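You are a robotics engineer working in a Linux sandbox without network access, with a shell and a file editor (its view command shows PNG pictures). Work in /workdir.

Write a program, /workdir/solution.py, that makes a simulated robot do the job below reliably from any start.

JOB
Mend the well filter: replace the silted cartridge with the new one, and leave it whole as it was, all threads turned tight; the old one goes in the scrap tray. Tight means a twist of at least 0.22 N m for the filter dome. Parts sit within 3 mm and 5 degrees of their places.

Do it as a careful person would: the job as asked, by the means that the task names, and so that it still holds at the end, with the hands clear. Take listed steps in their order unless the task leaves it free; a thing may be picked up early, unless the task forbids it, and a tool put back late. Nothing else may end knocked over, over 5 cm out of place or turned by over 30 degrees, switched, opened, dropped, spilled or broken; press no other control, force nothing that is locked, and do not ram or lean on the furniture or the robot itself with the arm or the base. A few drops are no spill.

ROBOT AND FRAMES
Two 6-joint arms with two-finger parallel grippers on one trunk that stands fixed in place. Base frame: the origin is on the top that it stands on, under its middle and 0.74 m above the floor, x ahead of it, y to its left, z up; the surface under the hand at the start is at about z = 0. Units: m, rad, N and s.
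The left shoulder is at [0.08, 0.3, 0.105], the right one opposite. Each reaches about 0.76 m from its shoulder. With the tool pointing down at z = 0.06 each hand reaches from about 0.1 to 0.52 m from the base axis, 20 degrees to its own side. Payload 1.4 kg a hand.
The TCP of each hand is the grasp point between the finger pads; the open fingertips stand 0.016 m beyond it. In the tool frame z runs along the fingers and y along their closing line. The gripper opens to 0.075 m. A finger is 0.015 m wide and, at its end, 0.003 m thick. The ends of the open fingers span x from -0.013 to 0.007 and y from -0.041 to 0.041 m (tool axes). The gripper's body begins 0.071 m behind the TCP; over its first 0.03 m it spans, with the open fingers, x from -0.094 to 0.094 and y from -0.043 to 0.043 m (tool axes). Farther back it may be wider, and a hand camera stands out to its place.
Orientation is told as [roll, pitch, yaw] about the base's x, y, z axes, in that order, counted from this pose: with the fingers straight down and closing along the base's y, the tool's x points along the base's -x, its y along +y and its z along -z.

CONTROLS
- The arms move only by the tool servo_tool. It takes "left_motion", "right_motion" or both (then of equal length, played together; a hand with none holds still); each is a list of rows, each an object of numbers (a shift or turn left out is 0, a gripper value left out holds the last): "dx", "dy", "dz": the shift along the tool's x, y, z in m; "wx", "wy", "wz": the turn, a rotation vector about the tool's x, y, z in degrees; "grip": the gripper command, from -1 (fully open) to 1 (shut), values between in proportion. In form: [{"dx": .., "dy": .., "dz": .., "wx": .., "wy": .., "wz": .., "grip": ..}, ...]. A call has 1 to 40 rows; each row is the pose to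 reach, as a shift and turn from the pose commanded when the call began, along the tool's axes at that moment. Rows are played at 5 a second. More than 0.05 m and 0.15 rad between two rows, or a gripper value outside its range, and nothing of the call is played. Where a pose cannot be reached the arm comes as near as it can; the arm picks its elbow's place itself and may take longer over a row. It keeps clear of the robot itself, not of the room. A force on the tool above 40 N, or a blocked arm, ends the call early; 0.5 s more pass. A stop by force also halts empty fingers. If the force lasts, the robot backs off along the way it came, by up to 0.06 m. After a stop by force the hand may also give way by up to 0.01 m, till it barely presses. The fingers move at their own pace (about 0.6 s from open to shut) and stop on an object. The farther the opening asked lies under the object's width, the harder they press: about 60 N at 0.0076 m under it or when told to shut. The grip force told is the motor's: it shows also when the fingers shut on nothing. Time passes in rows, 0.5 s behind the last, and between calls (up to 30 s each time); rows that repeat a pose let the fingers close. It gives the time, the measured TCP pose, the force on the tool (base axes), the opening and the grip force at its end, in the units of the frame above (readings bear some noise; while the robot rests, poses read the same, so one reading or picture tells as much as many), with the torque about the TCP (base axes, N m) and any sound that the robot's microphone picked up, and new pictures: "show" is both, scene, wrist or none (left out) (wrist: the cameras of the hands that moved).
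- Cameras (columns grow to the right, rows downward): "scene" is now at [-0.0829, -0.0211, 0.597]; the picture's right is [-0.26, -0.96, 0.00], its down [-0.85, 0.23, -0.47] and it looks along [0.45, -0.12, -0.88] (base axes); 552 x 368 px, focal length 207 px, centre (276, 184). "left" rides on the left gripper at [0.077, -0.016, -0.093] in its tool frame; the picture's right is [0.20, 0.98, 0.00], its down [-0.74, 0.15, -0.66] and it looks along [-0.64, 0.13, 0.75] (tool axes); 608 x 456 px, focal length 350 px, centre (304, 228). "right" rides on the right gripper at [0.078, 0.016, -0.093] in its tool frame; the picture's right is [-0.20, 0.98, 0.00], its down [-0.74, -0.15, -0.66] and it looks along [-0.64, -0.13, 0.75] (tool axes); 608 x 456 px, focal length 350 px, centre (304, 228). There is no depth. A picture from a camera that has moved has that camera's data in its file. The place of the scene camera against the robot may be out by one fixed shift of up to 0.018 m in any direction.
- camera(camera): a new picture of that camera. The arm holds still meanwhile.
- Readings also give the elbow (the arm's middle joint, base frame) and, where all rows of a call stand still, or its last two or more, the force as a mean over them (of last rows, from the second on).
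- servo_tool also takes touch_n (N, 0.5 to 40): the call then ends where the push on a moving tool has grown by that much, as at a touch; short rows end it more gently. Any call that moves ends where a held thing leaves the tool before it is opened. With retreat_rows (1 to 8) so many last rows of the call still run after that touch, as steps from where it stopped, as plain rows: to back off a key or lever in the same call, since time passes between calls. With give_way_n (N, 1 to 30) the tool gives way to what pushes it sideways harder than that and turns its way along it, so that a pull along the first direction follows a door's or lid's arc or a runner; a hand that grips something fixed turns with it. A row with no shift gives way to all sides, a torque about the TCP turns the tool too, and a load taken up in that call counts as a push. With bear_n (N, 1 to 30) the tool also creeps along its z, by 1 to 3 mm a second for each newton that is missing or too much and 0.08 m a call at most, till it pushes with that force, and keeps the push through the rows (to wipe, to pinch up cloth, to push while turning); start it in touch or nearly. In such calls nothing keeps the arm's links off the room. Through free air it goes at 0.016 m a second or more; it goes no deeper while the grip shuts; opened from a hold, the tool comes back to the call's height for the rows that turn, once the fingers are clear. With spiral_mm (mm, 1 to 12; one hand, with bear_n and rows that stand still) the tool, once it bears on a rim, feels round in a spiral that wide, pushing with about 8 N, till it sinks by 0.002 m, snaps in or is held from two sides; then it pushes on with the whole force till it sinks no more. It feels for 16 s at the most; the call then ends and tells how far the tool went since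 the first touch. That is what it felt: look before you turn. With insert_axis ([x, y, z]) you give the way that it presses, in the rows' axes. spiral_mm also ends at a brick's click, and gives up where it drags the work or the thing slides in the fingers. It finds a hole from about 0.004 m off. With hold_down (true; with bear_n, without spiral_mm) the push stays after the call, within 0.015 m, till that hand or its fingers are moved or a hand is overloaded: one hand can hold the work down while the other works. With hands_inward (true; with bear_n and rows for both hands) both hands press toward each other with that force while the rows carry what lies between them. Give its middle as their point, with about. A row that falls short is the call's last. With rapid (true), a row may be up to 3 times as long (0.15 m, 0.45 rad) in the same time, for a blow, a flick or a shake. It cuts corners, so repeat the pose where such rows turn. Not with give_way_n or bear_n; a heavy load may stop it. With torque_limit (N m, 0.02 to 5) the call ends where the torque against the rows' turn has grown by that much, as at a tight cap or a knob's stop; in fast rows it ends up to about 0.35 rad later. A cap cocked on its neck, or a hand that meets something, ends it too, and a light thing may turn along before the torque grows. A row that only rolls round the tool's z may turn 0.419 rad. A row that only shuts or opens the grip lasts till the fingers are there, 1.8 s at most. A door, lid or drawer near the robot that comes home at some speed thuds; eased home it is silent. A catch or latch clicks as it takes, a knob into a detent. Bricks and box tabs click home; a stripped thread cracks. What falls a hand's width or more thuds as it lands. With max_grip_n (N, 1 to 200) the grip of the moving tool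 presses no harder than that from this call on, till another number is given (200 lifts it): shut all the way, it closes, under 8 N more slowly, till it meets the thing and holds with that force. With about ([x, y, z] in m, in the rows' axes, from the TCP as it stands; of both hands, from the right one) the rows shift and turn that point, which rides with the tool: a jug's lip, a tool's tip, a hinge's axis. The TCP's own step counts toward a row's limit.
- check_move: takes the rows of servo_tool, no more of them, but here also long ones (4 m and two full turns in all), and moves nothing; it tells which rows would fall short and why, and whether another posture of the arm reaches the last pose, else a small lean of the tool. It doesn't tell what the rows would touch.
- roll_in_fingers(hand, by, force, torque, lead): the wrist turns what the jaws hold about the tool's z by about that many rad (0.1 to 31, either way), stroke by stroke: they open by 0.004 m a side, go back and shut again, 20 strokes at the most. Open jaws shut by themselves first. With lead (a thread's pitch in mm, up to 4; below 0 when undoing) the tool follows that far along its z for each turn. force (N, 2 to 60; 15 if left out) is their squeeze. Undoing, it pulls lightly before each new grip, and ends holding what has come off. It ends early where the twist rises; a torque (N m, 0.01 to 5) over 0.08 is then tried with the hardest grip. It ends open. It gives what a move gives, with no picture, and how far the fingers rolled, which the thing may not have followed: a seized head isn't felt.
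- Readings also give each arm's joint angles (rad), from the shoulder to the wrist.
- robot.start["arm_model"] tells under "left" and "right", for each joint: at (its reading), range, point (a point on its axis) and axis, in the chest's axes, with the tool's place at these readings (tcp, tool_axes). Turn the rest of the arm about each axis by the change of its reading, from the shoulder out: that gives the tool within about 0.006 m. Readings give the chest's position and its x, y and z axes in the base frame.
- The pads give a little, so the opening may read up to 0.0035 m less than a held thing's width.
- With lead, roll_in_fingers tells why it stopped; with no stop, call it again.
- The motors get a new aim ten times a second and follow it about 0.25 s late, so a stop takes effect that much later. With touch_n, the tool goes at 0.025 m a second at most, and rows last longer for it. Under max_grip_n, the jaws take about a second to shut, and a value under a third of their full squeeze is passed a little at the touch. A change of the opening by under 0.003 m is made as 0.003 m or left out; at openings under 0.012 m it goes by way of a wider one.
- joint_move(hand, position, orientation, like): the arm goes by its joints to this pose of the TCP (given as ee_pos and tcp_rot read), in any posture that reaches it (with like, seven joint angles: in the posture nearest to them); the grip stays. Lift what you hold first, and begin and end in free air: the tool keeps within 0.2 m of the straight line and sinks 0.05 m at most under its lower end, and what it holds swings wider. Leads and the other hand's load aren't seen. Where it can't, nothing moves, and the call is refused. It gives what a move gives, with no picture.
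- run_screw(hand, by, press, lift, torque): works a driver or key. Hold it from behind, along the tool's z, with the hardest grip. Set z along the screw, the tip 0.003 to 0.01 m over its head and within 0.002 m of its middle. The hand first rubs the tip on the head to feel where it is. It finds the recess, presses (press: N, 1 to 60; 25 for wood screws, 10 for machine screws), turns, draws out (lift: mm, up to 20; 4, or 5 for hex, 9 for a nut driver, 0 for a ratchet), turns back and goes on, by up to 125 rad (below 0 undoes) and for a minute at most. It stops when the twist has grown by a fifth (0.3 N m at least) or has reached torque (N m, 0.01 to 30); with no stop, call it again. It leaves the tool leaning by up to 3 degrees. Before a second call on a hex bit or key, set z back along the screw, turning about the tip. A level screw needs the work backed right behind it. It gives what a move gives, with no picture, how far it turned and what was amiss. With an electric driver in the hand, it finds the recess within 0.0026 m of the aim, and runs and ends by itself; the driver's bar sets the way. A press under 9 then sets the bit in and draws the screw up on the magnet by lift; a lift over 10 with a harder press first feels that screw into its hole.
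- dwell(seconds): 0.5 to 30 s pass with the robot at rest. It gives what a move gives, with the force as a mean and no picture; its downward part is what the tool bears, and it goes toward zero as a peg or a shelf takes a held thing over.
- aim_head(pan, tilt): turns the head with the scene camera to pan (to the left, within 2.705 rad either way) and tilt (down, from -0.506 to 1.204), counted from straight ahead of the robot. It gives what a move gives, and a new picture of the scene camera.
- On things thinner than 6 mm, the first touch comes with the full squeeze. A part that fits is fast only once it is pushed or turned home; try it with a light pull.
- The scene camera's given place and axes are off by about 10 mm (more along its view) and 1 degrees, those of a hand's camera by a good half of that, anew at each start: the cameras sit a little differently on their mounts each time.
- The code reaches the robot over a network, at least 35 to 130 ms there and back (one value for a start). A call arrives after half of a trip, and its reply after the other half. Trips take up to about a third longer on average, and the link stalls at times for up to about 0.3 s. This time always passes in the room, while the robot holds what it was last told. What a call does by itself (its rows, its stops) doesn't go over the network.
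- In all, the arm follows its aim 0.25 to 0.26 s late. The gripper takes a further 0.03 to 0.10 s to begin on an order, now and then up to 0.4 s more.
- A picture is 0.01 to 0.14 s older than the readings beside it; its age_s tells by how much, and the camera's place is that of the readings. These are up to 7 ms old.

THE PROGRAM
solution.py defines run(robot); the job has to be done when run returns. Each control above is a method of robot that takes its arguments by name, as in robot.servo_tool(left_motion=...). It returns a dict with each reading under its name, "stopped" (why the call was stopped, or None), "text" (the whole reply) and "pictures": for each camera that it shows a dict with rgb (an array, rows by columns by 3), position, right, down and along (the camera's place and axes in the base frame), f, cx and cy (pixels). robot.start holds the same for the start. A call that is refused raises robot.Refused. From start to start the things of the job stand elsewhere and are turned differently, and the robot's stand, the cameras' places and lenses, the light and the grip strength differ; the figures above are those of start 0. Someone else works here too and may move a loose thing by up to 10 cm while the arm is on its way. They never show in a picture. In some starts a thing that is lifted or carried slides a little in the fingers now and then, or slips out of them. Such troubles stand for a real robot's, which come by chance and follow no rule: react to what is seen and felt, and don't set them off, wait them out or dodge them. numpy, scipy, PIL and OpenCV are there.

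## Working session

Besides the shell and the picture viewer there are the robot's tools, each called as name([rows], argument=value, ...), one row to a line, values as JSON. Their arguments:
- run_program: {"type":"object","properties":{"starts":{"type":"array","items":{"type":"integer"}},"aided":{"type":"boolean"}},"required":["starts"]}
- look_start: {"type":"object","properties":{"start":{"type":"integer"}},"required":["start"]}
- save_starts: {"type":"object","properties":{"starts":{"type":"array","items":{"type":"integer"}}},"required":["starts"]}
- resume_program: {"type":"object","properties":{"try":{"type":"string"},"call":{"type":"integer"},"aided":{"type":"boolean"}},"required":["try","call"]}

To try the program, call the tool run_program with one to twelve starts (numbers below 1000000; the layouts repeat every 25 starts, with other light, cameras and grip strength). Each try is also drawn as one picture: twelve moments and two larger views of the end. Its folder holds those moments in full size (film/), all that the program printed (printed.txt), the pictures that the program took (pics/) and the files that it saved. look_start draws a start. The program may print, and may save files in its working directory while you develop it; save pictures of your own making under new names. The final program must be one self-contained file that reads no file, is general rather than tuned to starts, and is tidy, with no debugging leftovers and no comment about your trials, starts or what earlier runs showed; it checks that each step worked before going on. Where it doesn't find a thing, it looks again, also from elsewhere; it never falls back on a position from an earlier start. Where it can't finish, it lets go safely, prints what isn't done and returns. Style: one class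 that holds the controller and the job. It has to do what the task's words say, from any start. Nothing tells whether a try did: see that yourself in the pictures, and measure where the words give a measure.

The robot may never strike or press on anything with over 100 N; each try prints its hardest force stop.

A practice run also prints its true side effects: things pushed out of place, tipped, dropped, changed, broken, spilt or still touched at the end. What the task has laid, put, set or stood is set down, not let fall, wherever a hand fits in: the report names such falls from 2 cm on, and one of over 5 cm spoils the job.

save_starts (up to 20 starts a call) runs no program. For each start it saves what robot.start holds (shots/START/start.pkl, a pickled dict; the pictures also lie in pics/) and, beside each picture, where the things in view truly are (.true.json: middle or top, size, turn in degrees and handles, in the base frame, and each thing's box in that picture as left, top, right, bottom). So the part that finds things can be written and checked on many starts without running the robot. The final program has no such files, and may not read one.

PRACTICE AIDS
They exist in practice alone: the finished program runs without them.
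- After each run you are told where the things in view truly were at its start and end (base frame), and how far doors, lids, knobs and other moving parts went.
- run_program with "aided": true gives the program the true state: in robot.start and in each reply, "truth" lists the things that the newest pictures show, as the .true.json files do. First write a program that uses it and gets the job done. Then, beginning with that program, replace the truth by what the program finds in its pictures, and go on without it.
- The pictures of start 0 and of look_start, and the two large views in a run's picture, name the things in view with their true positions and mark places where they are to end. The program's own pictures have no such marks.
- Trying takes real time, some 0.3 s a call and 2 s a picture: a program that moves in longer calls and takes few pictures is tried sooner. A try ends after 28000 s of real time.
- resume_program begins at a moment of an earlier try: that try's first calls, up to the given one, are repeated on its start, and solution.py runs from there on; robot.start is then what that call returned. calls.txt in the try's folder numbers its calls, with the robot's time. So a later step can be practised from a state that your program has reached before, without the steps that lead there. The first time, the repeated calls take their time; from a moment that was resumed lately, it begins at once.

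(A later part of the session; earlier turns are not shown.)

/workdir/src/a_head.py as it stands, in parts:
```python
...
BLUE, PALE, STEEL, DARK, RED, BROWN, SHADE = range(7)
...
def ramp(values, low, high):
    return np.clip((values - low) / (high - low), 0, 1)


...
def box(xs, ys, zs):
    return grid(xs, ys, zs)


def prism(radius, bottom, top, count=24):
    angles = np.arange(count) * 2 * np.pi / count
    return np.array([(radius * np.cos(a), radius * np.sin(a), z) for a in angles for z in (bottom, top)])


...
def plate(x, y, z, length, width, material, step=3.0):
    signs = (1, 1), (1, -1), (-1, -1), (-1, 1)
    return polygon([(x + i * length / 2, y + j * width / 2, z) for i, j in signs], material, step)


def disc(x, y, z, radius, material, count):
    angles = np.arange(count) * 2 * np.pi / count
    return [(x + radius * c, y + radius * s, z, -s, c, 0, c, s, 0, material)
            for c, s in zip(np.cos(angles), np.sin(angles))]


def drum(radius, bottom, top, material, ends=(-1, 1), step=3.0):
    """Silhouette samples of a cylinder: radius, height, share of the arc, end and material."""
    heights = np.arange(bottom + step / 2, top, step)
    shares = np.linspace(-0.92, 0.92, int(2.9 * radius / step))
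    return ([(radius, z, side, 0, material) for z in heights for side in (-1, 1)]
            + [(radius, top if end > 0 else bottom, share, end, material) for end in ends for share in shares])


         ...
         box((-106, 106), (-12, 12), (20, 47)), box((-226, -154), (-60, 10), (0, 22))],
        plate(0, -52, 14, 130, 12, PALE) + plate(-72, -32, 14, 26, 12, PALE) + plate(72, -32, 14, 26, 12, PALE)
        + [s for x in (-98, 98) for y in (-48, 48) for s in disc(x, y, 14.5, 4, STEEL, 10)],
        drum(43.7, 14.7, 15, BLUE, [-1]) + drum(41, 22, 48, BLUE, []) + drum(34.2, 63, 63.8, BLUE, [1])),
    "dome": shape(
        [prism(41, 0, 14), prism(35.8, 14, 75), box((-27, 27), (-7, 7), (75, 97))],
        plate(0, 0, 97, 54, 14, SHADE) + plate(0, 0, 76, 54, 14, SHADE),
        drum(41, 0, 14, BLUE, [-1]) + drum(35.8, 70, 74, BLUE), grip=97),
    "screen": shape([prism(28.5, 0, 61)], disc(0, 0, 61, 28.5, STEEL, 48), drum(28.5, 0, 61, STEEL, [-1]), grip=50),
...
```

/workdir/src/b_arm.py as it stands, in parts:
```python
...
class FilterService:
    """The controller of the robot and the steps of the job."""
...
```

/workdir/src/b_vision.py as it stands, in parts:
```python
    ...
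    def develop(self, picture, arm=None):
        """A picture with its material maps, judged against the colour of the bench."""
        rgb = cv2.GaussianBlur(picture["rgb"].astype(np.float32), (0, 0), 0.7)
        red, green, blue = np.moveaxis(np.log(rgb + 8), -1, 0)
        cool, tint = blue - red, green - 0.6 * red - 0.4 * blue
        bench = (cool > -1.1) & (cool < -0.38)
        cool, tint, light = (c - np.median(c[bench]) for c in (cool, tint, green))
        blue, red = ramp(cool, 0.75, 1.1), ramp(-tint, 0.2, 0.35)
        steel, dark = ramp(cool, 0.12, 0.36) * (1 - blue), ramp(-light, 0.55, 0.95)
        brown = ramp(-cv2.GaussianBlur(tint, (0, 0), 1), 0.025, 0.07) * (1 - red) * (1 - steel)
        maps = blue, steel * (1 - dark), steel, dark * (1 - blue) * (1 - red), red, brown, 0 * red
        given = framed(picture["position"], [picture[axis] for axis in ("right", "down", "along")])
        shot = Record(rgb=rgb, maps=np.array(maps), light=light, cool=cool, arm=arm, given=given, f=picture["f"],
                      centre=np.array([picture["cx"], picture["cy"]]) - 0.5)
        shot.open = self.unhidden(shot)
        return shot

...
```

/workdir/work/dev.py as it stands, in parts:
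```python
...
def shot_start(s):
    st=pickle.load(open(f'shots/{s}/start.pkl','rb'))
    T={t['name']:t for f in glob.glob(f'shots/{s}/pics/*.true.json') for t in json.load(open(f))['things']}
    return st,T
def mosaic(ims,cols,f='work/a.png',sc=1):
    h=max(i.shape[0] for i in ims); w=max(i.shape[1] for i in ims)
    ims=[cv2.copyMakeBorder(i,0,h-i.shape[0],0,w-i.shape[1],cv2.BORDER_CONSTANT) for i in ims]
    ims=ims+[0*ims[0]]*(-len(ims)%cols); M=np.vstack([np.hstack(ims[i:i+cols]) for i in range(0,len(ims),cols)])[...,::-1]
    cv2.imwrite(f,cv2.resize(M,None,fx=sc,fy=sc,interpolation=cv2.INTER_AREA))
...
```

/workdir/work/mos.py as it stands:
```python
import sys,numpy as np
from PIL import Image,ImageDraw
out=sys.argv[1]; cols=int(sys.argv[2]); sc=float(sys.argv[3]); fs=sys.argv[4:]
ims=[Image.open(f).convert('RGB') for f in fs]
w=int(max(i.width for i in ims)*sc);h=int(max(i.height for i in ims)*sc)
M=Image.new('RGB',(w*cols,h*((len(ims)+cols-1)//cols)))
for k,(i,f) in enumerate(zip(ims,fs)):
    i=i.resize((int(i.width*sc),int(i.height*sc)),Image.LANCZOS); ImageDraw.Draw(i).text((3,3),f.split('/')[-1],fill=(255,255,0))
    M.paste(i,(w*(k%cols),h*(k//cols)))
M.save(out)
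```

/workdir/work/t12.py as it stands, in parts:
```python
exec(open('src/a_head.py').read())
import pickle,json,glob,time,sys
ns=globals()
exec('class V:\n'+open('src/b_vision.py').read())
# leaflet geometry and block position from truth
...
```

```bash
cd /workdir; cat work/dev.py work/tune.py work/t16.py; ls runs* 2>/dev/null | head -30
```

```text
import pickle,json,glob,time,sys,os
src=''.join(open(f).read() for f in sorted(glob.glob('/workdir/src/*.py')))
exec(compile(src,'src','exec'))
np.set_printoptions(suppress=True,linewidth=170,precision=3)
def shot_start(s):
    st=pickle.load(open(f'shots/{s}/start.pkl','rb'))
    T={t['name']:t for f in glob.glob(f'shots/{s}/pics/*.true.json') for t in json.load(open(f))['things']}
    return st,T
def mosaic(ims,cols,f='work/a.png',sc=1):
    h=max(i.shape[0] for i in ims); w=max(i.shape[1] for i in ims)
    ims=[cv2.copyMakeBorder(i,0,h-i.shape[0],0,w-i.shape[1],cv2.BORDER_CONSTANT) for i in ims]
    ims=ims+[0*ims[0]]*(-len(ims)%cols); M=np.vstack([np.hstack(ims[i:i+cols]) for i in range(0,len(ims),cols)])[...,::-1]
    cv2.imwrite(f,cv2.resize(M,None,fx=sc,fy=sc,interpolation=cv2.INTER_AREA))
def draw(v,shot,name,place,im,col=(255,0,0),sc=1):
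    _,px,_=v.project(shot,SHAPES[name],(np.linalg.inv(v.camera(shot))@place)[None])
    for p in px[0]:
        if abs(p).max()<3000: cv2.circle(im,((p+0.5)*sc-0.5).round().astype(int),0 if sc==1 else 1,col,-1)
FIXED=np.array([1e-5]*6)
def replay(n):
    """service, log entries and true camera poses (board frame) of a multi-view run"""
    h,O,yaw,L,ps=pickle.load(open(f'work/ba_{n}.pkl','rb')); s=int(n.split('start')[1]) if 'start' in n else 0
    st,_=shot_start(s%25); v=FilterService(Record(start=st)); v.arm=[a for a in v.arms if a.side==h][0]
    v.frame=np.linalg.inv(upright(O,yaw)); v.note('filter',np.eye(4))
    C=[v.frame@framed(c,R.T) for c,R in ps]
    v.arm.mount=np.linalg.inv(v.reading(L[0],h))@framed(L[0]['pictures'][h]['position'],[L[0]['pictures'][h][a] for a in('right','down','along')])
    return v,L,C
def zoom(v,shot,rgb,names,centre,half=110,sc=4):
    view=np.linalg.inv(v.camera(shot)); m=v.pixels(shot,apply(view,np.array([centre]))[0]); o=m-half
    im=cv2.warpAffine(rgb,np.array([[sc,0,-o[0]*sc],[0,sc,-o[1]*sc]]),(2*half*sc,)*2,flags=cv2.INTER_CUBIC); im=(255*(im/255.)**0.7).astype(np.uint8)
    B=[(n,view@v.where(n)) for n in v.things]+[('finger',view@v.tool(shot.arm)@f) for f in v.fingers(shot.arm)]
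    for n,p in B:
        if n not in names: continue
        seen,px,_=[a[0] for a in v.project(shot,SHAPES[n],p[None])]
        for u in (px[v.in_sight(shot,seen,px,B)]-o)*sc: cv2.circle(im,u.round().astype(int),1,(255,0,0),-1)
    return im
exec(open('work/dev.py').read())
def tune(build,p0,sig,views,iters=4,verbose=True,pose_sig=(0.004,0.03)):
    """build(params)->{name:shape}; views: Record(v,shot,cam (4x4 world),bodies{name:pose},occ[(name,pose)],group)"""
    keys=list(p0); p=np.array([p0[k] for k in keys],float); pp=p.copy()
    for it in range(iters):
        SH=build(dict(zip(keys,p))); SHAPES.update(SH); D=[build(dict(zip(keys,p+1e-3*e))) for e in np.eye(len(p))]
        H=np.diag(1/np.array([sig.get(k,1.0) for k in keys])**2); g=H@(pp-p); blocksV=[]; allr=[]
        for w in views:
            view=np.linalg.inv(w.cam); B=[(n,view@P) for n,P in w.bodies+w.occ]; Rr=[]
            for n,P in B[:len(w.bodies)]:
                seen,px,nr=[a[0] for a in w.v.project(w.shot,SH[n],P[None])]; vis=w.v.in_sight(w.shot,seen,px,B)
                if vis.sum()<3: continue
                Jp=np.array([((w.v.project(w.shot,d[n],P[None])[1][0]-px)*nr).sum(1)/1e-3 for d in D]).T[vis]
                seen,px,nr,mat=seen[vis],px[vis],nr[vis],SH[n].material[vis]
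                reach=getattr(w,'reach',[6,3,2.5,2.5,2.5,2.5,2.5,2.5,2.5,2.5,2.5,2.5])[it]
                sh,ok,dr=w.v.edge_shifts(w.shot,px,nr,mat,np.full(len(px),float(reach)),reach<=2.5)
                gr=np.c_[nr*w.shot.f,-((px-w.shot.centre)*nr).sum(1)]/seen[:,2:]
                Rr.append(np.c_[gr,np.cross(seen,gr),Jp,sh][ok])
            A=np.vstack(Rr); r=A[:,-1]; W=1/(1+(r/(0.3*reach))**2); allr.append(r)
            Jc,Jp=A[:,:6],A[:,6:-1]; Hc=np.linalg.inv(Jc.T*W@Jc+np.diag(1/np.repeat(pose_sig,3)**2)); X=Jc.T*W@Jp
            b=Jc.T*W@r
            if getattr(w,'pull',False):
                E=np.linalg.inv(w.c0)@w.cam; b=b+np.r_[E[:3,3],Rotation.from_matrix(E[:3,:3]).as_rotvec()]/np.repeat(pose_sig,3)**2
            H+=Jp.T*W@Jp-X.T@Hc@X; g+=Jp.T*W@r-X.T@Hc@b; blocksV.append((Hc,X,b))
        dp=np.linalg.solve(H,g) if reach<=2.5 else 0*p; p+=dp
        for w,(Hc,X,b) in zip(views,blocksV):
            x=Hc@(b-X@dp); w.cam=w.cam@np.linalg.inv(pose(x[:3],x[3:]))
        if verbose: print(it,'med',np.median(abs(np.concatenate(allr))).round(3),len(np.concatenate(allr)))
    sd=np.sqrt(np.diag(np.linalg.inv(H))); print(' '.join(f"{k}={a:.2f}±{b:.2f}" for k,a,b in zip(keys,p,sd)))
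    return dict(zip(keys,p))
exec(open('work/tune.py').read())
def seg(a,b,out,n):
    a,b=np.array(a,float),np.array(b,float); return line(a,b,out,DARK,norm(b-a)/(n+0.5))
def build(p):
    p=Record(**p)
    e=seg((p.ax,p.ay,12),(p.bx,p.by,-4),(0,1,0),8)+seg((p.cx,p.cy,-20),(p.dx,p.dy,-45),(0,1,0),8)+seg((p.ex,p.ey,11),(p.fx,p.fy,-15),(0,-1,0),14)+seg((p.tx,p.t0,p.tz),(p.tx,p.t1,p.tz),(1,0,1),6)
    return dict(finger=shape([np.vstack([finger_section(14, -3, 1), finger_section(-8, -10, 2)])-[2,-1,0]],e))
p0=dict(ax=6,ay=3,bx=6,by=4.5,cx=6,cy=9,dx=6,dy=19,ex=-3,ey=0,fx=-25,fy=0,tx=3,t0=0.7,t1=2.3,tz=16)
views=[]
for s in range(25):
    st,T=shot_start(s); v=FilterService(Record(start=st))
    for a in v.arms:
        shot=v.develop(st['pictures'][a.side],a)
        views.append(Record(v=v,shot=shot,cam=a.mount.copy(),c0=a.mount.copy(),pull=True,bodies=[('finger',f) for f in v.fingers(a)],occ=[],reach=[25,18,12,8,5,3,2.5,2.5,2.5,2.5,2.5,2.5,2.5,2.5],rgb=st['pictures'][a.side]['rgb']))
p=tune(build,p0,{k:3 for k in p0}|dict(tz=0.01,t0=0.01,t1=0.01),views,14,pose_sig=(0.004/0.5,0.01/0.5))
d=np.array([np.r_[gap(w.c0,w.cam)] for w in views])*[1e3,1e3,1e3,57,57,57]; print(d[::2].mean(0),d[1::2].mean(0),d.std(0))
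ims=[]
for w in views[:6]:
    im=cv2.resize((255*(w.rgb[130:400]/255.)**0.7).astype(np.uint8),None,fx=1.6,fy=1.6,interpolation=cv2.INTER_CUBIC)
    for n,P in w.bodies:
        for u in w.v.project(w.shot,SHAPES[n],(np.linalg.inv(w.cam)@P)[None])[1][0]: cv2.circle(im,((u-[0,130]+.5)*1.6-.5).round().astype(int),1,(255,0,0),-1)
    ims.append(im)
mosaic(ims,2)
002_start1
004_start0
005_start0
006_start0
007_start0
008_start0
009_start0
010_start1
010_start15
010_start2
010_start22
010_start25
010_start4
011_start0
012_start0
013_start0
```

View /workdir/start0/pics/000_scene.png

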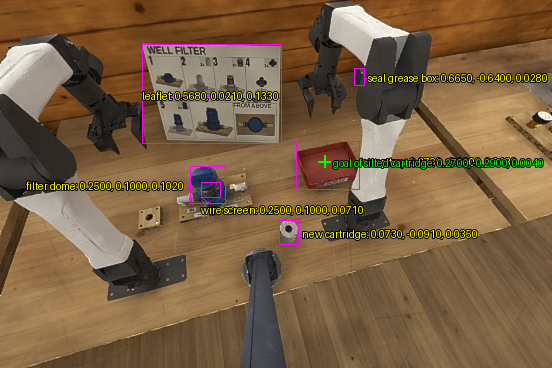

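View /workdir/start0/pics/000_left.png

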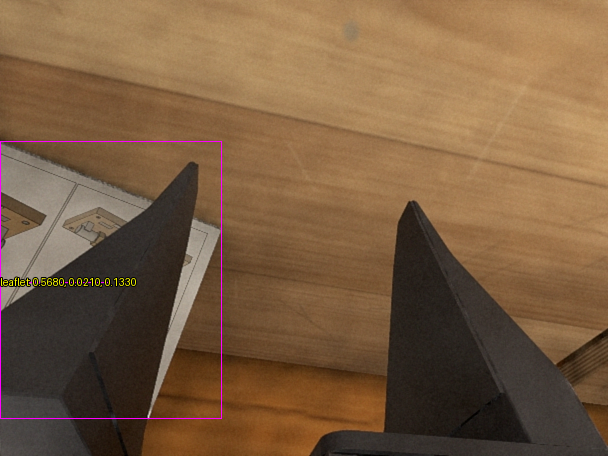

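```bash
cd /workdir; cat work/kin.py work/lib1.py work/lib2.py; cat solution.py | tail -60; ls runs/013_start0 runs/013_start0/pics runs/009_start0/pics runs/008_start0/pics | head -150
```

```text
import numpy as np
from scipy.spatial.transform import Rotation as Rot
R0=np.diag([-1.,1,-1])
def Rof(rpy): return Rot.from_euler('xyz',rpy).as_matrix()@R0
def rpyof(R): return Rot.from_matrix(R@R0).as_euler('xyz')
def rv(w):
    w=np.asarray(w,float); t=np.linalg.norm(w)
    if t<1e-12: return np.eye(3)
    k=w/t; K=np.array([[0,-k[2],k[1]],[k[2],0,-k[0]],[-k[1],k[0],0]])
    return np.eye(3)+np.sin(t)*K+(1-np.cos(t))*K@K
def Rz(a): return rv([0,0,a])
def Ry(a): return rv([0,a,0])
def Rx(a): return rv([a,0,0])
J=[0,1,3,4,5,6]
class Kin:
    def __init__(s,start,h):
        m=start['arm_model'][h]; c=np.array([0,0,0.105])
        s.q0=np.array(m['at'])[J]; s.rng=np.array(m['range'])[J]
        s.P=np.array(m['point'])[J]+c; s.A=np.array(m['axis'])[J]; s.A/=np.linalg.norm(s.A,axis=1)[:,None]
        s.p0=np.array(m['tcp'])+c; u,_,v=np.linalg.svd(np.array(m['tool_axes']).T); s.R0=u@v
    def fk(s,q,full=False):
        R=np.eye(3); t=np.zeros(3); P=[];A=[]
        for i in range(6):
            P.append(R@s.P[i]+t); A.append(R@s.A[i])
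            Ri=rv(s.A[i]*(q[i]-s.q0[i])); t=t+R@(s.P[i]-Ri@s.P[i]); R=R@Ri
        p=R@s.p0+t; R=R@s.R0
        return (p,R,np.array(P),np.array(A)) if full else (p,R)
    def jac(s,q):
        p,R,P,A=s.fk(q,True); return np.vstack([np.cross(A,p-P).T,A.T])
    def ik(s,p,R,q=None):
        q=np.array(s.q0 if q is None else q,float)
        for _ in range(60):
            pc,Rc,P,A=s.fk(q,True); e=np.r_[p-pc,0.2*Rot.from_matrix(R@Rc.T).as_rotvec()]
            if np.linalg.norm(e)<1e-5: return q
            Jm=np.vstack([np.cross(A,pc-P).T,0.2*A.T]); d=Jm.T@np.linalg.solve(Jm@Jm.T+1e-5*np.eye(6),e)
            q+=d*min(1,0.4/np.abs(d).max())
        return None
    def margin(s,p,R,q=None):
        q=s.ik(np.array(p,float),R,q)
        if q is None: return -1
        return min((q-s.rng[:,0]).min(),(s.rng[:,1]-q).min())
import pickle, time
d=np.radians
BASE={'left':np.array([0.06,0.3]),'right':np.array([0.06,-0.3])}
def Rh(head,tilt,roll=0): return Rz(head)@Ry(-tilt)@R0@Rz(roll)
def head_of(h,p): v=np.array(p[:2])-BASE[h]; return np.arctan2(v[1],v[0])
class A:
    wide=70
    def __init__(s,robot,st=None):
        s.r=robot; s.o=robot.start; s.log=[]
        s.cmd={h:s.pose(h) for h in('left','right')}
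        st=st or (robot.start if "arm_model" in robot.start else pickle.load(open("/workdir/shots/0/start.pkl","rb")))
        s.k={h:Kin(st,h) for h in s.cmd}
    def pose(s,h): return np.array(s.o[h+'_ee_pos']),Rof(s.o[h+'_tcp_rot'])
    def q(s,h): return np.array(s.o[h+'_joint angles'])[J]
    def note(s,h,tag):
        o=s.o
        extra=[l for l in o['text'].split('\n') if not l.startswith(('clock','left_','right_','chest','head pan','left joints','right joints','stops so'))]
        print(f"{s.r._n} t={o['clock']}",tag,'->',o[h+'_ee_pos'],np.round(np.degrees(o[h+'_tcp_rot']),1).tolist(),'F',o[h+'_ft_force'],'M',o[h+'_moment'],'w',o[h+'_grip_width'],o[h+'_finger_force'],*[e[:s.wide] for e in extra])
        s.log.append({k:v for k,v in o.items()}|{'tag':tag,'cmd':dict(s.cmd),'n':s.r._n})
    def path(s,h,poses,grip=None,**kw):
        p0,Ra=s.cmd[h]; rows=[]; m0=s.pose(h)
        for p,R in poses:
            r=dict(zip(['dx','dy','dz','wx','wy','wz'],[float(x) for x in np.r_[Ra.T@(np.array(p)-p0),np.degrees(Rot.from_matrix(Ra.T@R).as_rotvec())]]))
            if grip is not None:r['grip']=grip
            rows.append(r)
        s.o=s.r.servo_tool(**{h+'_motion':rows},**kw)
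        p,R=poses[-1]
        s.cmd[h]=(np.array(p,float),R)
        if 'now the measured' in s.o['text'] or 'out of reach' in s.o['text']: s.cmd[h]=s.pose(h)
        elif 'as far along as' in s.o['text']:
            pts=np.array([p0]+[x[0] for x in poses]); u=pts[-1]-p0; u/=np.linalg.norm(u)+1e-9
            s.cmd[h]=(p0+u*(u@(s.pose(h)[0]-m0[0])),Ra)
        s.note(h,f"{np.round(p,4).tolist()} {np.round(np.degrees(rpyof(R)),1).tolist()}")
        return s.o
    def move(s,h,p=None,R=None,grip=None,step=0.03,hold=0,astep=0.12,**kw):
        p0,Ra=s.cmd[h]
        if R is None:R=Ra
        if p is None:p=p0
        dd=np.array(p)-p0; w=Rot.from_matrix(Ra.T@R).as_rotvec()
        n=int(max(1,np.ceil(np.linalg.norm(dd)/step),np.ceil(np.linalg.norm(w)/astep)))
        return s.path(h,[(p0+dd*i/n,Ra@rv(w*i/n)) for i in list(range(1,n+1))+[n]*hold],grip,**kw)
    def jmove(s,h,p,R,grip=None,**kw):
        k=s.k[h]; qa=k.ik(*s.cmd[h],s.q(h)); qb=k.ik(np.array(p,float),R,qa)
        assert qb is not None and min((qb-k.rng[:,0]).min(),(k.rng[:,1]-qb).min())>0,('unreach',p,qb)
        for n in range(2,41):
            ps=[k.fk(qa+(qb-qa)*i/n) for i in range(n+1)]
            if all(np.linalg.norm(a[0]-b[0])<0.035 and Rot.from_matrix(a[1].T@b[1]).magnitude()<0.13 for a,b in zip(ps,ps[1:])): break
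        return s.path(h,ps[1:]+ps[-1:],grip,**kw)
    def settle(s,h,p,R,n=3,tol=0.001,gain=0.8,**kw):
        for i in range(n):
            pm,Rm=s.pose(h); e=np.array(p)-pm; w=Rot.from_matrix(R@Rm.T).as_rotvec()
            if np.linalg.norm(e)<tol and np.linalg.norm(w)<0.01: break
            s.move(h,s.cmd[h][0]+gain*e,rv(gain*w)@s.cmd[h][1],hold=1,**kw)
    def dump(s): pickle.dump(s.log,open('log.pkl','wb'))
def tr(o,*names):
    return '  '.join(f"{t['name']} {t['centre']} y{t['yaw']} t{t['tilt']}" for t in o.get('truth',[]) if any(n in t['name'] for n in names) and 'centre' in t)
def mk(robot,h,names):
    a=A(robot)
    def note(hh,tag):
        o=a.o; t=[t for n in names for t in o.get('truth',[]) if n in t['name']]
        print(robot._n,np.round(np.array(o[h+'_ee_pos'])*1e3).astype(int),np.round(np.degrees(o[h+'_tcp_rot'])).astype(int),np.round(o[h+'_ft_force']).astype(int),o[h+'_moment'][2],*[(np.round(np.array(x['centre'])*1e3).astype(int).tolist(),int(x['yaw']),x['tilt']) for x in t],'STOP' if o['stopped'] else '')
    a.note=note; a.loud=note; a.cmd[h]=a.pose(h)
    def T(n): return np.array([t for t in a.o['truth'] if n in t['name']][0]['centre'])
    def rel(p,R,**kw):
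        pm,Rm=a.pose(h); pc,Rc=a.cmd[h]
        return a.move(h,pc+(p-pm),R@Rm.T@Rc,**kw)
    a.T=T; a.rel=rel
    return a
            if grip is not None:r['grip']=grip
            rows.append(r)
        s.o=s.r.servo_tool(**{h+'_motion':rows},**kw)
        p,R=poses[-1]
        s.cmd[h]=(np.array(p,float),R)
        if 'now the measured' in s.o['text'] or 'out of reach' in s.o['text']: s.cmd[h]=s.pose(h)
        elif 'as far along as' in s.o['text']:
            pts=np.array([p0]+[x[0] for x in poses]); u=pts[-1]-p0; u/=np.linalg.norm(u)+1e-9
            s.cmd[h]=(p0+u*(u@(s.pose(h)[0]-m0[0])),Ra)
        s.note(h,f"{np.round(p,4).tolist()} {np.round(np.degrees(rpyof(R)),1).tolist()}")
        return s.o
    def move(s,h,p=None,R=None,grip=None,step=0.03,hold=0,astep=0.12,**kw):
        p0,Ra=s.cmd[h]
        if R is None:R=Ra
        if p is None:p=p0
        dd=np.array(p)-p0; w=Rot.from_matrix(Ra.T@R).as_rotvec()
        n=int(max(1,np.ceil(np.linalg.norm(dd)/step),np.ceil(np.linalg.norm(w)/astep)))
        return s.path(h,[(p0+dd*i/n,Ra@rv(w*i/n)) for i in list(range(1,n+1))+[n]*hold],grip,**kw)
    def jmove(s,h,p,R,grip=None,**kw):
        k=s.k[h]; qa=k.ik(*s.cmd[h],s.q(h)); qb=k.ik(np.array(p,float),R,qa)
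        assert qb is not None and min((qb-k.rng[:,0]).min(),(k.rng[:,1]-qb).min())>0,('unreach',p,qb)
        for n in range(2,41):
            ps=[k.fk(qa+(qb-qa)*i/n) for i in range(n+1)]
            if all(np.linalg.norm(a[0]-b[0])<0.035 and Rot.from_matrix(a[1].T@b[1]).magnitude()<0.13 for a,b in zip(ps,ps[1:])): break
        return s.path(h,ps[1:]+ps[-1:],grip,**kw)
    def settle(s,h,p,R,n=3,tol=0.001,gain=0.8,**kw):
        for i in range(n):
            pm,Rm=s.pose(h); e=np.array(p)-pm; w=Rot.from_matrix(R@Rm.T).as_rotvec()
            if np.linalg.norm(e)<tol and np.linalg.norm(w)<0.01: break
            s.move(h,s.cmd[h][0]+gain*e,rv(gain*w)@s.cmd[h][1],hold=1,**kw)
    def dump(s): pickle.dump(s.log,open('log.pkl','wb'))
def tr(o,*names):
    return '  '.join(f"{t['name']} {t['centre']} y{t['yaw']} t{t['tilt']}" for t in o.get('truth',[]) if any(n in t['name'] for n in names) and 'centre' in t)
def mk(robot,h,names):
    a=A(robot)
    def note(hh,tag):
        o=a.o; t=[t for n in names for t in o.get('truth',[]) if n in t['name']]
        print(robot._n,np.round(np.array(o[h+'_ee_pos'])*1e3).astype(int),np.round(np.degrees(o[h+'_tcp_rot'])).astype(int),np.round(o[h+'_ft_force']).astype(int),o[h+'_moment'][2],*[(np.round(np.array(x['centre'])*1e3).astype(int).tolist(),int(x['yaw']),x['tilt']) for x in t],'STOP' if o['stopped'] else '')
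    a.note=note; a.loud=note; a.cmd[h]=a.pose(h)
    def T(n): return np.array([t for t in a.o['truth'] if n in t['name']][0]['centre'])
    def rel(p,R,**kw):
        pm,Rm=a.pose(h); pc,Rc=a.cmd[h]
        return a.move(h,pc+(p-pm),R@Rm.T@Rc,**kw)
    a.T=T; a.rel=rel
    return a
def run(robot):
    h='left'; a=mk(robot,h,['screen','bung','silted']); c=np.array([0.25,0.1,0]); R=Rh(d(-46),d(15))
    g=np.array([0.248,0.1045,0.089])
    a.rel(g+[0,0,0.06],R,show='wrist'); a.rel(g+[0,0,0.02],R);a.rel(g+[0,0,0.01],R); a.rel(g,R,step=0.005)
    a.move(h,grip=1,hold=4,max_grip_n=50); print(a.o['left_grip_width'])
    a.rel(a.pose(h)[0]+[0,0,0.03],R,step=0.005); a.rel(a.pose(h)[0]+[0,0,0.045],R,step=0.005,show='wrist')
    for off in [[0.001,0],[0,0.002],[-0.003,0],[0.003,-0.003],[0.0,0.0]]:
        a.note=lambda *x:0
        def to(z,**kw): a.rel(a.pose(h)[0]+np.r_[c[:2]+off,z+0.0305]-a.T('screen'),R,**kw)
        to(0.111,step=0.01); to(0.106); to(0.102)
        a.note=a.loud; a.note(h,''); print('off',off)
        a.rel(a.pose(h)[0]-[0,0,0.066],R,step=0.003,touch_n=6)
        a.rel(a.pose(h)[0]+[0,0,0.004],R,step=0.005)
        z=a.pose(h)[0][2]
        a.rel(np.r_[a.pose(h)[0][:2],0.165],R,step=0.005)
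runs/008_start0/pics:
089_left.json
089_left.png
090_left.json
090_left.png
091_left.json
091_left.png
091_scene.json
091_scene.png
092_left.json
092_left.png
092_scene.json
092_scene.png
093_left.json
093_left.png
093_scene.json
093_scene.png
094_left.json
094_left.png
094_scene.json
094_scene.png
095_left.json
095_left.png
096_left.json
096_left.png
097_left.json
097_left.png
100_left.json
100_left.png
101_left.json
101_left.png
102_left.json
102_left.png
103_left.json
103_left.png
104_left.json
104_left.png
106_left.json
106_left.png
107_left.json
107_left.png
108_left.json
108_left.png
110_left.json
110_left.png
111_left.json
111_left.png

runs/009_start0/pics:
113_left.json
113_left.png
116_left.json
116_left.png
118_left.json
118_left.png
123_left.json
123_left.png
127_left.json
127_left.png
128_left.json
128_left.png
129_left.json
129_left.png
131_left.json
131_left.png
135_left.json
135_left.png
136_left.json
136_left.png
137_left.json
137_left.png
138_left.json
138_left.png
140_left.json
140_left.png
141_left.json
141_left.png
144_left.json
144_left.png
145_left.json
145_left.png
148_left.json
148_left.png
149_left.json
149_left.png
152_left.json
152_left.png
153_left.json
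153_left.png
155_left.json
155_left.png
156_left.json
156_left.png
157_left.json
157_left.png
158_left.json
158_left.png
159_left.json
159_left.png
160_left.json
160_left.png
164_left.json
164_left.png
167_left.json
167_left.png
168_left.json
168_left.png
169_left.json
169_left.png
170_left.json
170_left.png
171_left.json
171_left.png
173_left.json
173_left.png

runs/013_start0:
calls.txt
film
film.png
pics
printed.txt
solution.py

runs/013_start0/pics:
114_left.json
114_left.png
115_left.json
115_left.png
122_left.json
122_left.png
```

```bash
cd /workdir; python work/mos.py work/a.png 3 0.8 runs/008_start0/pics/{089,091,094,096,100,103,106,108,111}_left.png; python work/mos.py work/b.png 3 0.8 runs/009_start0/pics/{113,118,128,136,141,149,157,168}_left.png runs/013_start0/pics/122_left.png
```

```text
(no output)
```

View /workdir/work/a.png

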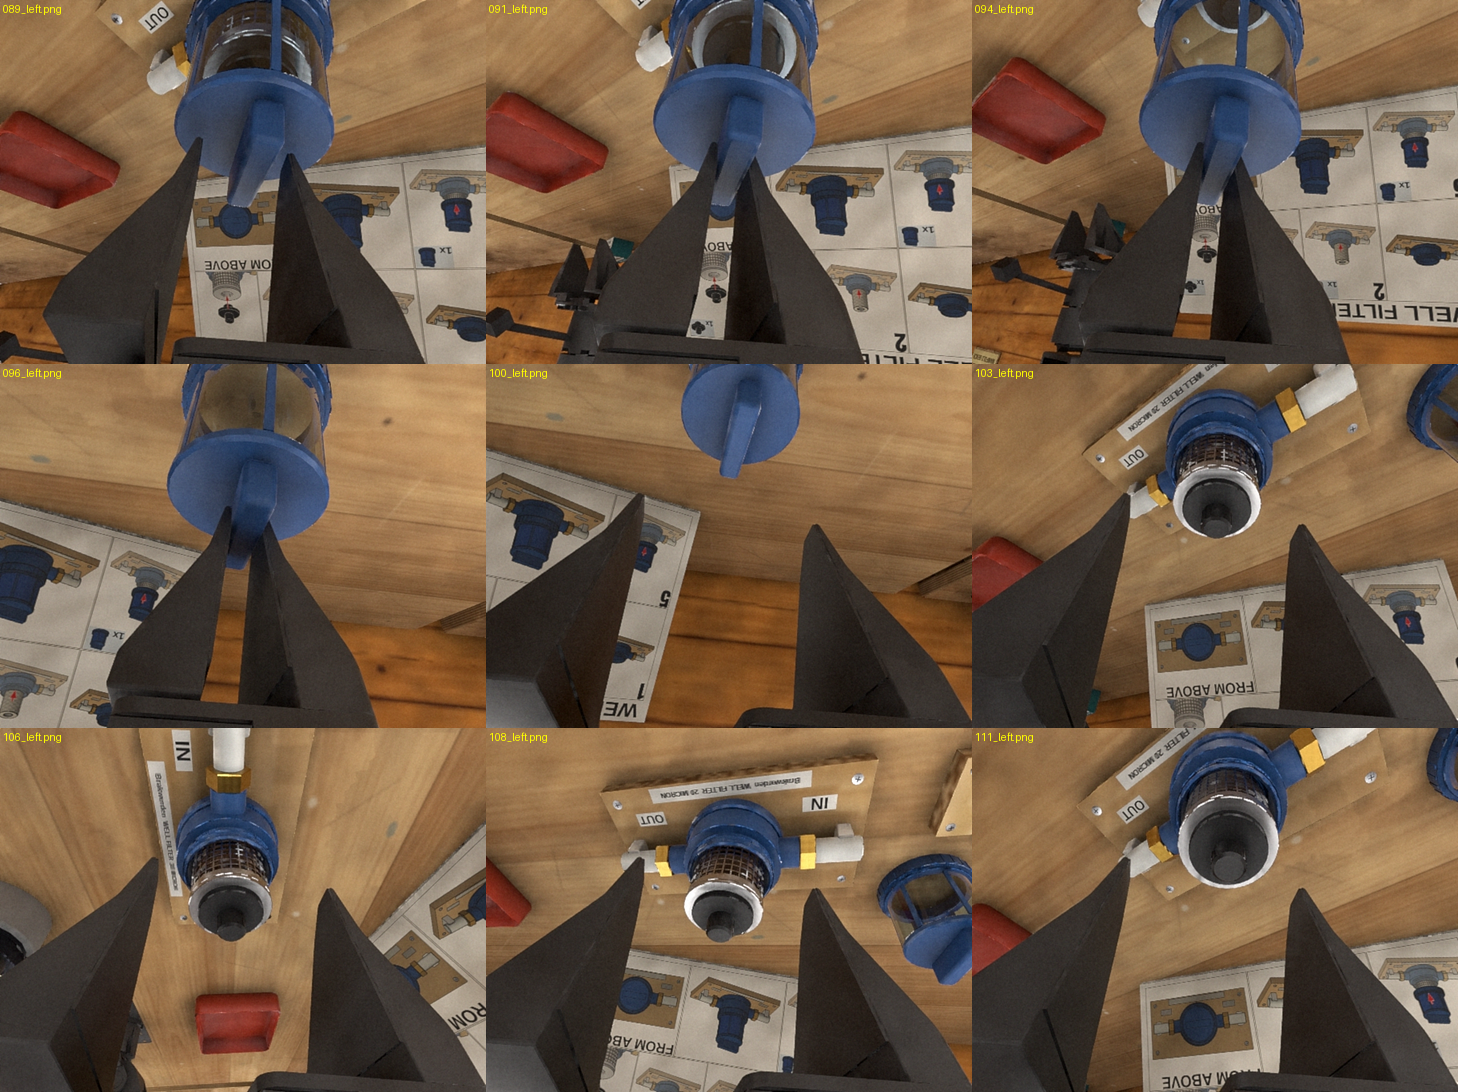

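View /workdir/work/b.png

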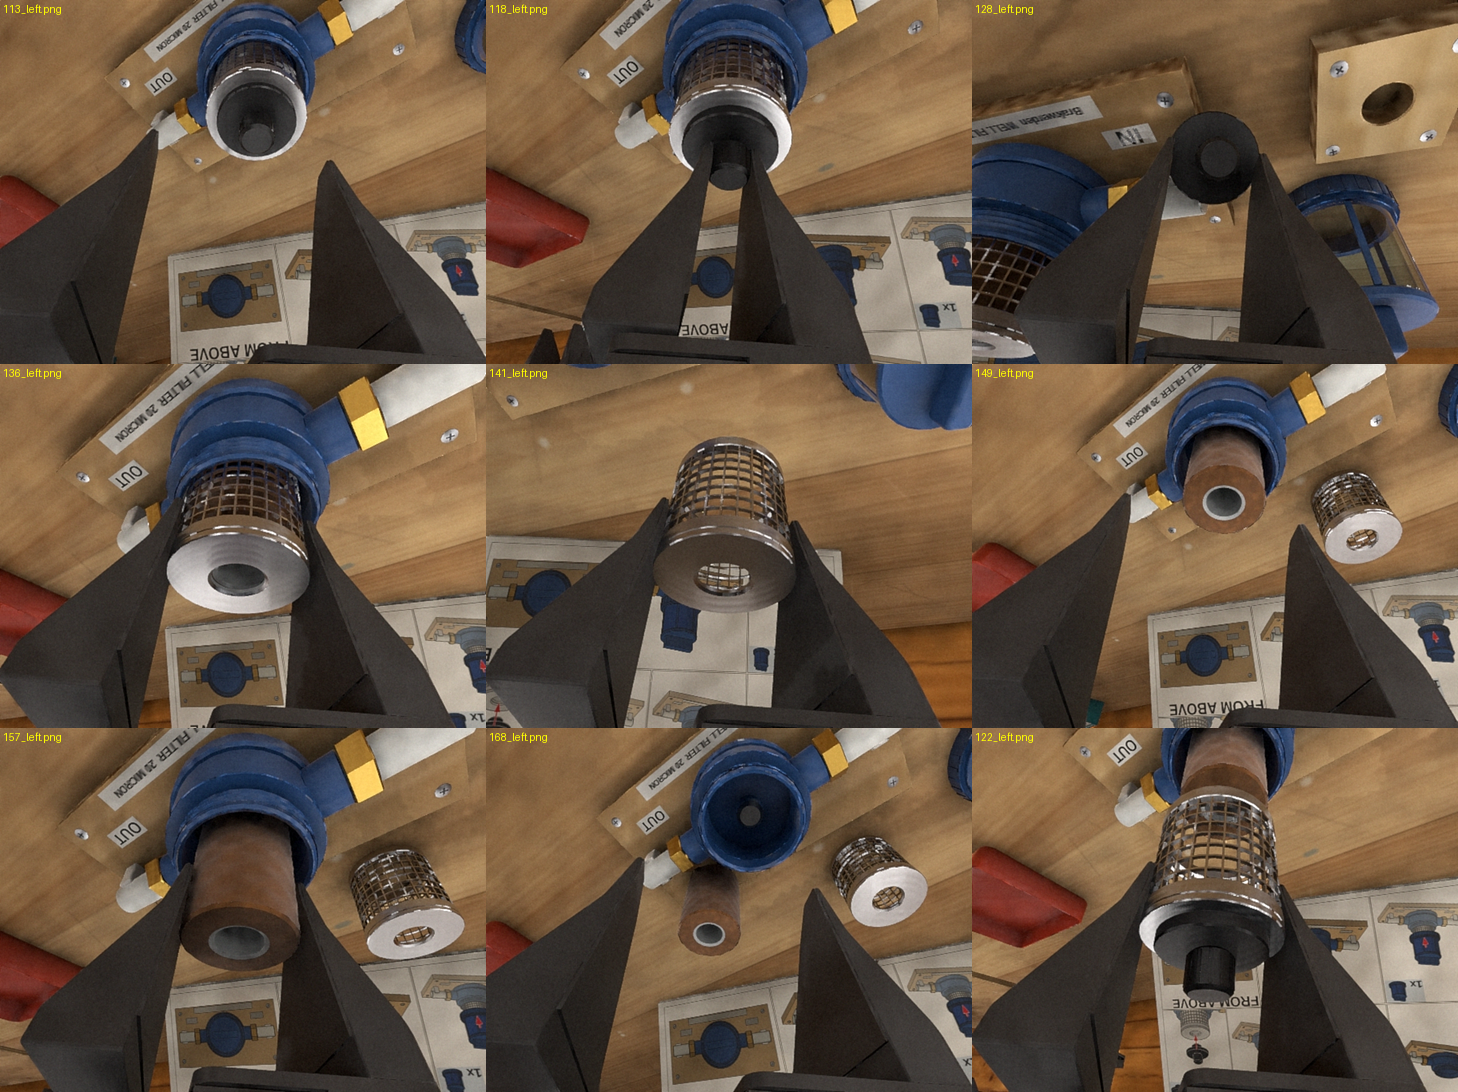

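```bash
cd /workdir; python - <<'E'
import re
s=open('src/a_head.py').read()
s=s.replace('''plate(0, -52, 14, 130, 12, PALE) + plate(-72, -32, 14, 26, 12, PALE) + plate(72, -32, 14, 26, 12, PALE)
        + [s for x in (-98, 98) for y in (-48, 48) for s in disc(x, y, 14.5, 4, STEEL, 10)],
        drum(43.7, 14.7, 15, BLUE, [-1]) + drum(41, 22, 48, BLUE, [])''','''plate(0, -52, 14, 130, 12.2, PALE) + [s for x in (-72, 72) for s in plate(x, -32, 14, 26.2, 12.2, PALE)]
        + [s for x in (-98, 98) for y in (-48, 48) for s in disc(x, y, 14, 3.9, STEEL, 10)],
        drum(43.6, 14.5, 15, BLUE, [-1]) + drum(41.15, 22, 48, BLUE, [])''')
s=s.replace('''[prism(41, 0, 14), prism(35.8, 14, 75), box((-27, 27), (-7, 7), (75, 97))],
        plate(0, 0, 97, 54, 14, SHADE) + plate(0, 0, 76, 54, 14, SHADE),
        drum(41, 0, 14, BLUE, [-1]) + drum(35.8, 70, 74, BLUE), grip=97),''','''[prism(41, 0, 14), prism(35.8, 14, 75), box((-26, 26), (-6, 6), (75, 96))],
        plate(0, 0, 95.3, 54.1, 12, SHADE) + plate(0, 0, 76.8, 54.6, 12.4, SHADE),
        drum(41.5, 2, 12, BLUE, []) + drum(41, 12, 12.6, BLUE, [1]) + drum(35.8, 70.1, 74.1, BLUE), grip=97),''')
open('src/a_head.py','w').write(s)
E
cat work/t15.py | head -40
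cat > work/t17.py <<'E'
exec(open('work/dev.py').read())
ims=[]
for s in range(0,25,2):
    st,T=shot_start(s); v=FilterService(Record(start=st)); a=v.arms[s//2%2]
    shot=v.develop(st['pictures'][a.side],a)
    m=ramp(shot.cool+0.35*np.clip(-shot.light,0,2),0.25,0.55)*ramp(-shot.light,0.1,0.45)*(1-shot.maps[BLUE])
    ims+= [st['pictures'][a.side]['rgb'][100:],np.dstack([(m[100:]*255).astype(np.uint8)]*3)]
mosaic(ims[:24],6,sc=0.45)
E
python work/t17.py
```

```text
exec(open('work/tune.py').read())
def build(p):
    p=Record(**p); F=SHAPES['filter']; 
    f=shape([box((-110, 110), (-60, 60), (0, 14)), prism(41, 14, 50), prism(35, 50, 63), box((-106, 106), (-13, 13), (20, 47))],
        plate(0,p.ly,14,p.ll,p.lw,PALE,3.1)+plate(-p.ix,p.iy,14,p.il,p.lw,PALE,3.1)+plate(p.ix,p.iy,14,p.il,p.lw,PALE,3.1)+[s for x in (-p.sx,p.sx) for y in (-p.sy,p.sy) for s in disc(x,y,p.sz,p.sr,STEEL,10)],
        drum(p.br,p.bz,p.bz,BLUE,[-1],2.9*p.br/42.5)+drum(p.hr,22,48,BLUE,[]))
    d=shape([prism(41, 0, 14), prism(35.5, 14, 75), box((-26,26), (-6,6), (75, 96))],
        plate(0,0,p.rz,p.rl,p.rw,SHADE,3.3)+plate(0,0,p.rz0,p.rl0,p.rw0,SHADE,3.3),
        drum(p.cr,2,12,BLUE,[])+drum(p.cr2,p.cz,p.cz,BLUE,[1],2.9*p.cr2/40.5)+drum(p.l1,p.z1,p.z1,BLUE,[-1],2.9*p.l1/35.5)+drum(p.l2,p.z2,p.z2,BLUE,[1],2.9*p.l2/35.5),grip=97)
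    return dict(filter=f,dome=d)
p0=dict(ly=-52,ll=130,lw=12,ix=72,iy=-32,il=26,sx=98,sy=48,sz=14.5,sr=4,br=43.7,bz=14.7,hr=41,rz=96,rl=52,rw=12.2,rz0=75.5,rl0=53.5,rw0=14,cr=41,cr2=40.5,cz=13.5,l1=35.8,z1=70,l2=35.8,z2=74)
views=[]
for n in ['005_start0','010_start1','010_start2','010_start4','010_start15','010_start22','010_start25']:
    v,L,C=replay(n); print(n,L[0]['pictures'][v.arm.side]['f'])
    for l,c in list(zip(L,C))[:13]:
        v.take_readings(l); shot=v.develop(l['pictures'][v.arm.side],v.arm)
        views.append(Record(v=v,shot=shot,cam=c,c0=c,bodies=[('filter',np.eye(4)),('dome',upright([0,0,0.053]))],occ=[('finger',c@np.linalg.inv(v.arm.mount)@f) for f in v.fingers(v.arm)],n=n))
p=tune(build,p0,dict(sx=0.01,ll=0.1,sy=0.1),views,8)
for n in sorted({w.n for w in views}):
    d=np.array([np.r_[gap(w.c0,w.cam)] for w in views if w.n==n]); print(n,(d.mean(0)*[1e3,1e3,1e3,57,57,57]),(d.std(0)*[1e3,1e3,1e3,57,57,57]))
```

View /workdir/work/a.png

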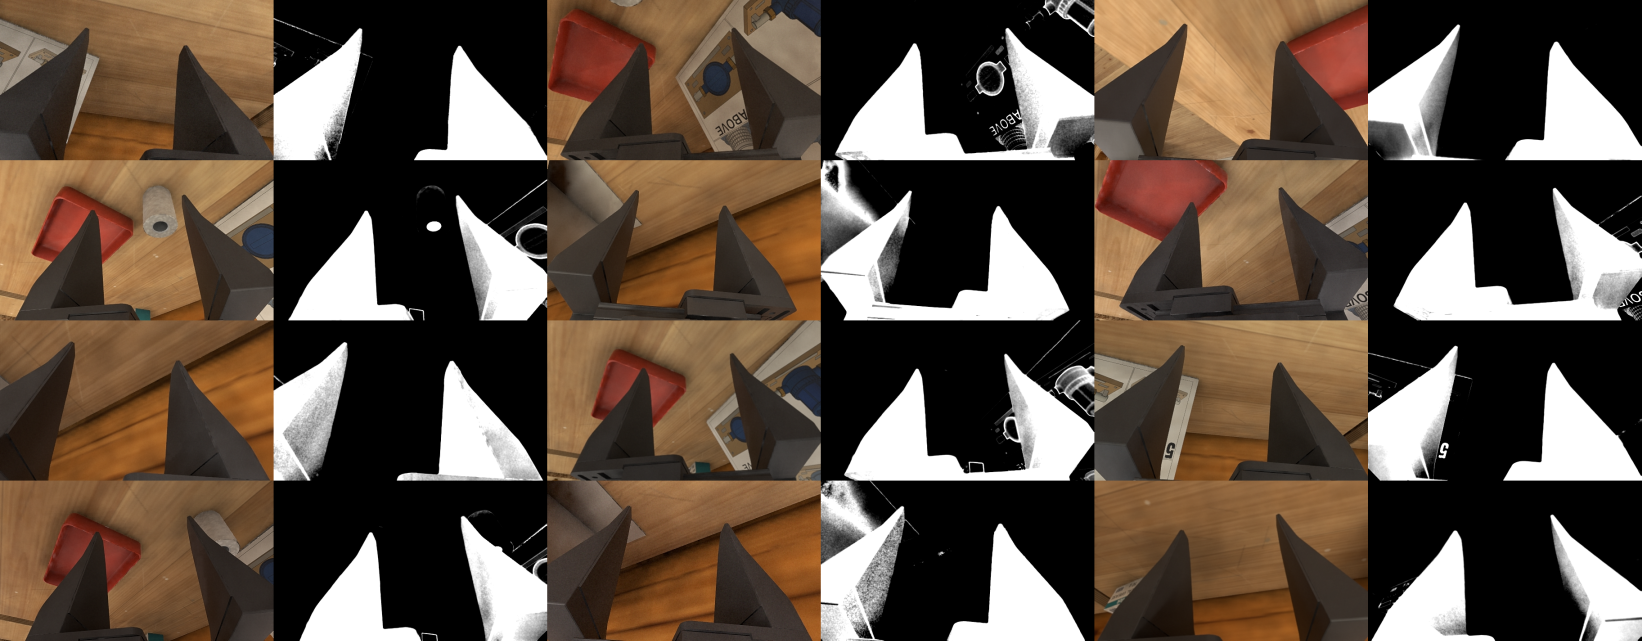

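```bash
cd /workdir; python - <<'E'
s=open('src/b_vision.py').read()
s=s.replace('''        steel, dark = ramp(cool, 0.12, 0.36) * (1 - blue), ramp(-light, 0.55, 0.95)
''','''        steel = ramp(cool, 0.12, 0.36) * (1 - blue)
        dark = ramp(cool - 0.35 * light, 0.18, 0.48) * ramp(-light, 0.1, 0.45) * (1 - blue)
''').replace("dark * (1 - blue) * (1 - red), red,","dark, red,")
open('src/b_vision.py','w').write(s)
E
sed -i 's/^p0=.*/p0=dict(ax=6.3,ay=2.2,bx=6.8,by=4.7,cx=8,cy=7,dx=9,dy=16,ex=-6,ey=0,fx=-28,fy=0,tx=3,t0=0.7,t1=2.3,tz=16)/; s/reach=\[25,18,12,8/reach=[35,25,15,8/' work/t16.py; python work/t16.py
```

```text
0 med 6.75 3309
1 med 0.791 3534
2 med 0.503 3535
3 med 0.424 3504
4 med 0.381 3472
5 med 0.344 3425
6 med 0.728 3472
7 med 0.2 3495
8 med 0.179 3515
9 med 0.169 3510
10 med 0.166 3518
11 med 0.163 3524
12 med 0.158 3525
13 med 0.16 3522
ax=7.29±0.91 ay=2.54±0.53 bx=7.35±0.89 by=5.29±0.52 cx=7.74±0.90 cy=9.29±0.67 dx=8.01±0.96 dy=19.47±0.79 ex=-6.71±1.40 ey=-0.48±0.41 fx=-29.25±1.33 fy=0.29±0.40 tx=5.36±1.01 t0=0.70±0.01 t1=2.30±0.01 tz=16.00±0.01
[-0.629  1.368  1.674  0.095 -0.087  0.18 ] [ 0.471 -0.993 -0.646  0.083  0.092 -0.038] [4.42  3.57  4.353 0.465 0.498 0.493]
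```

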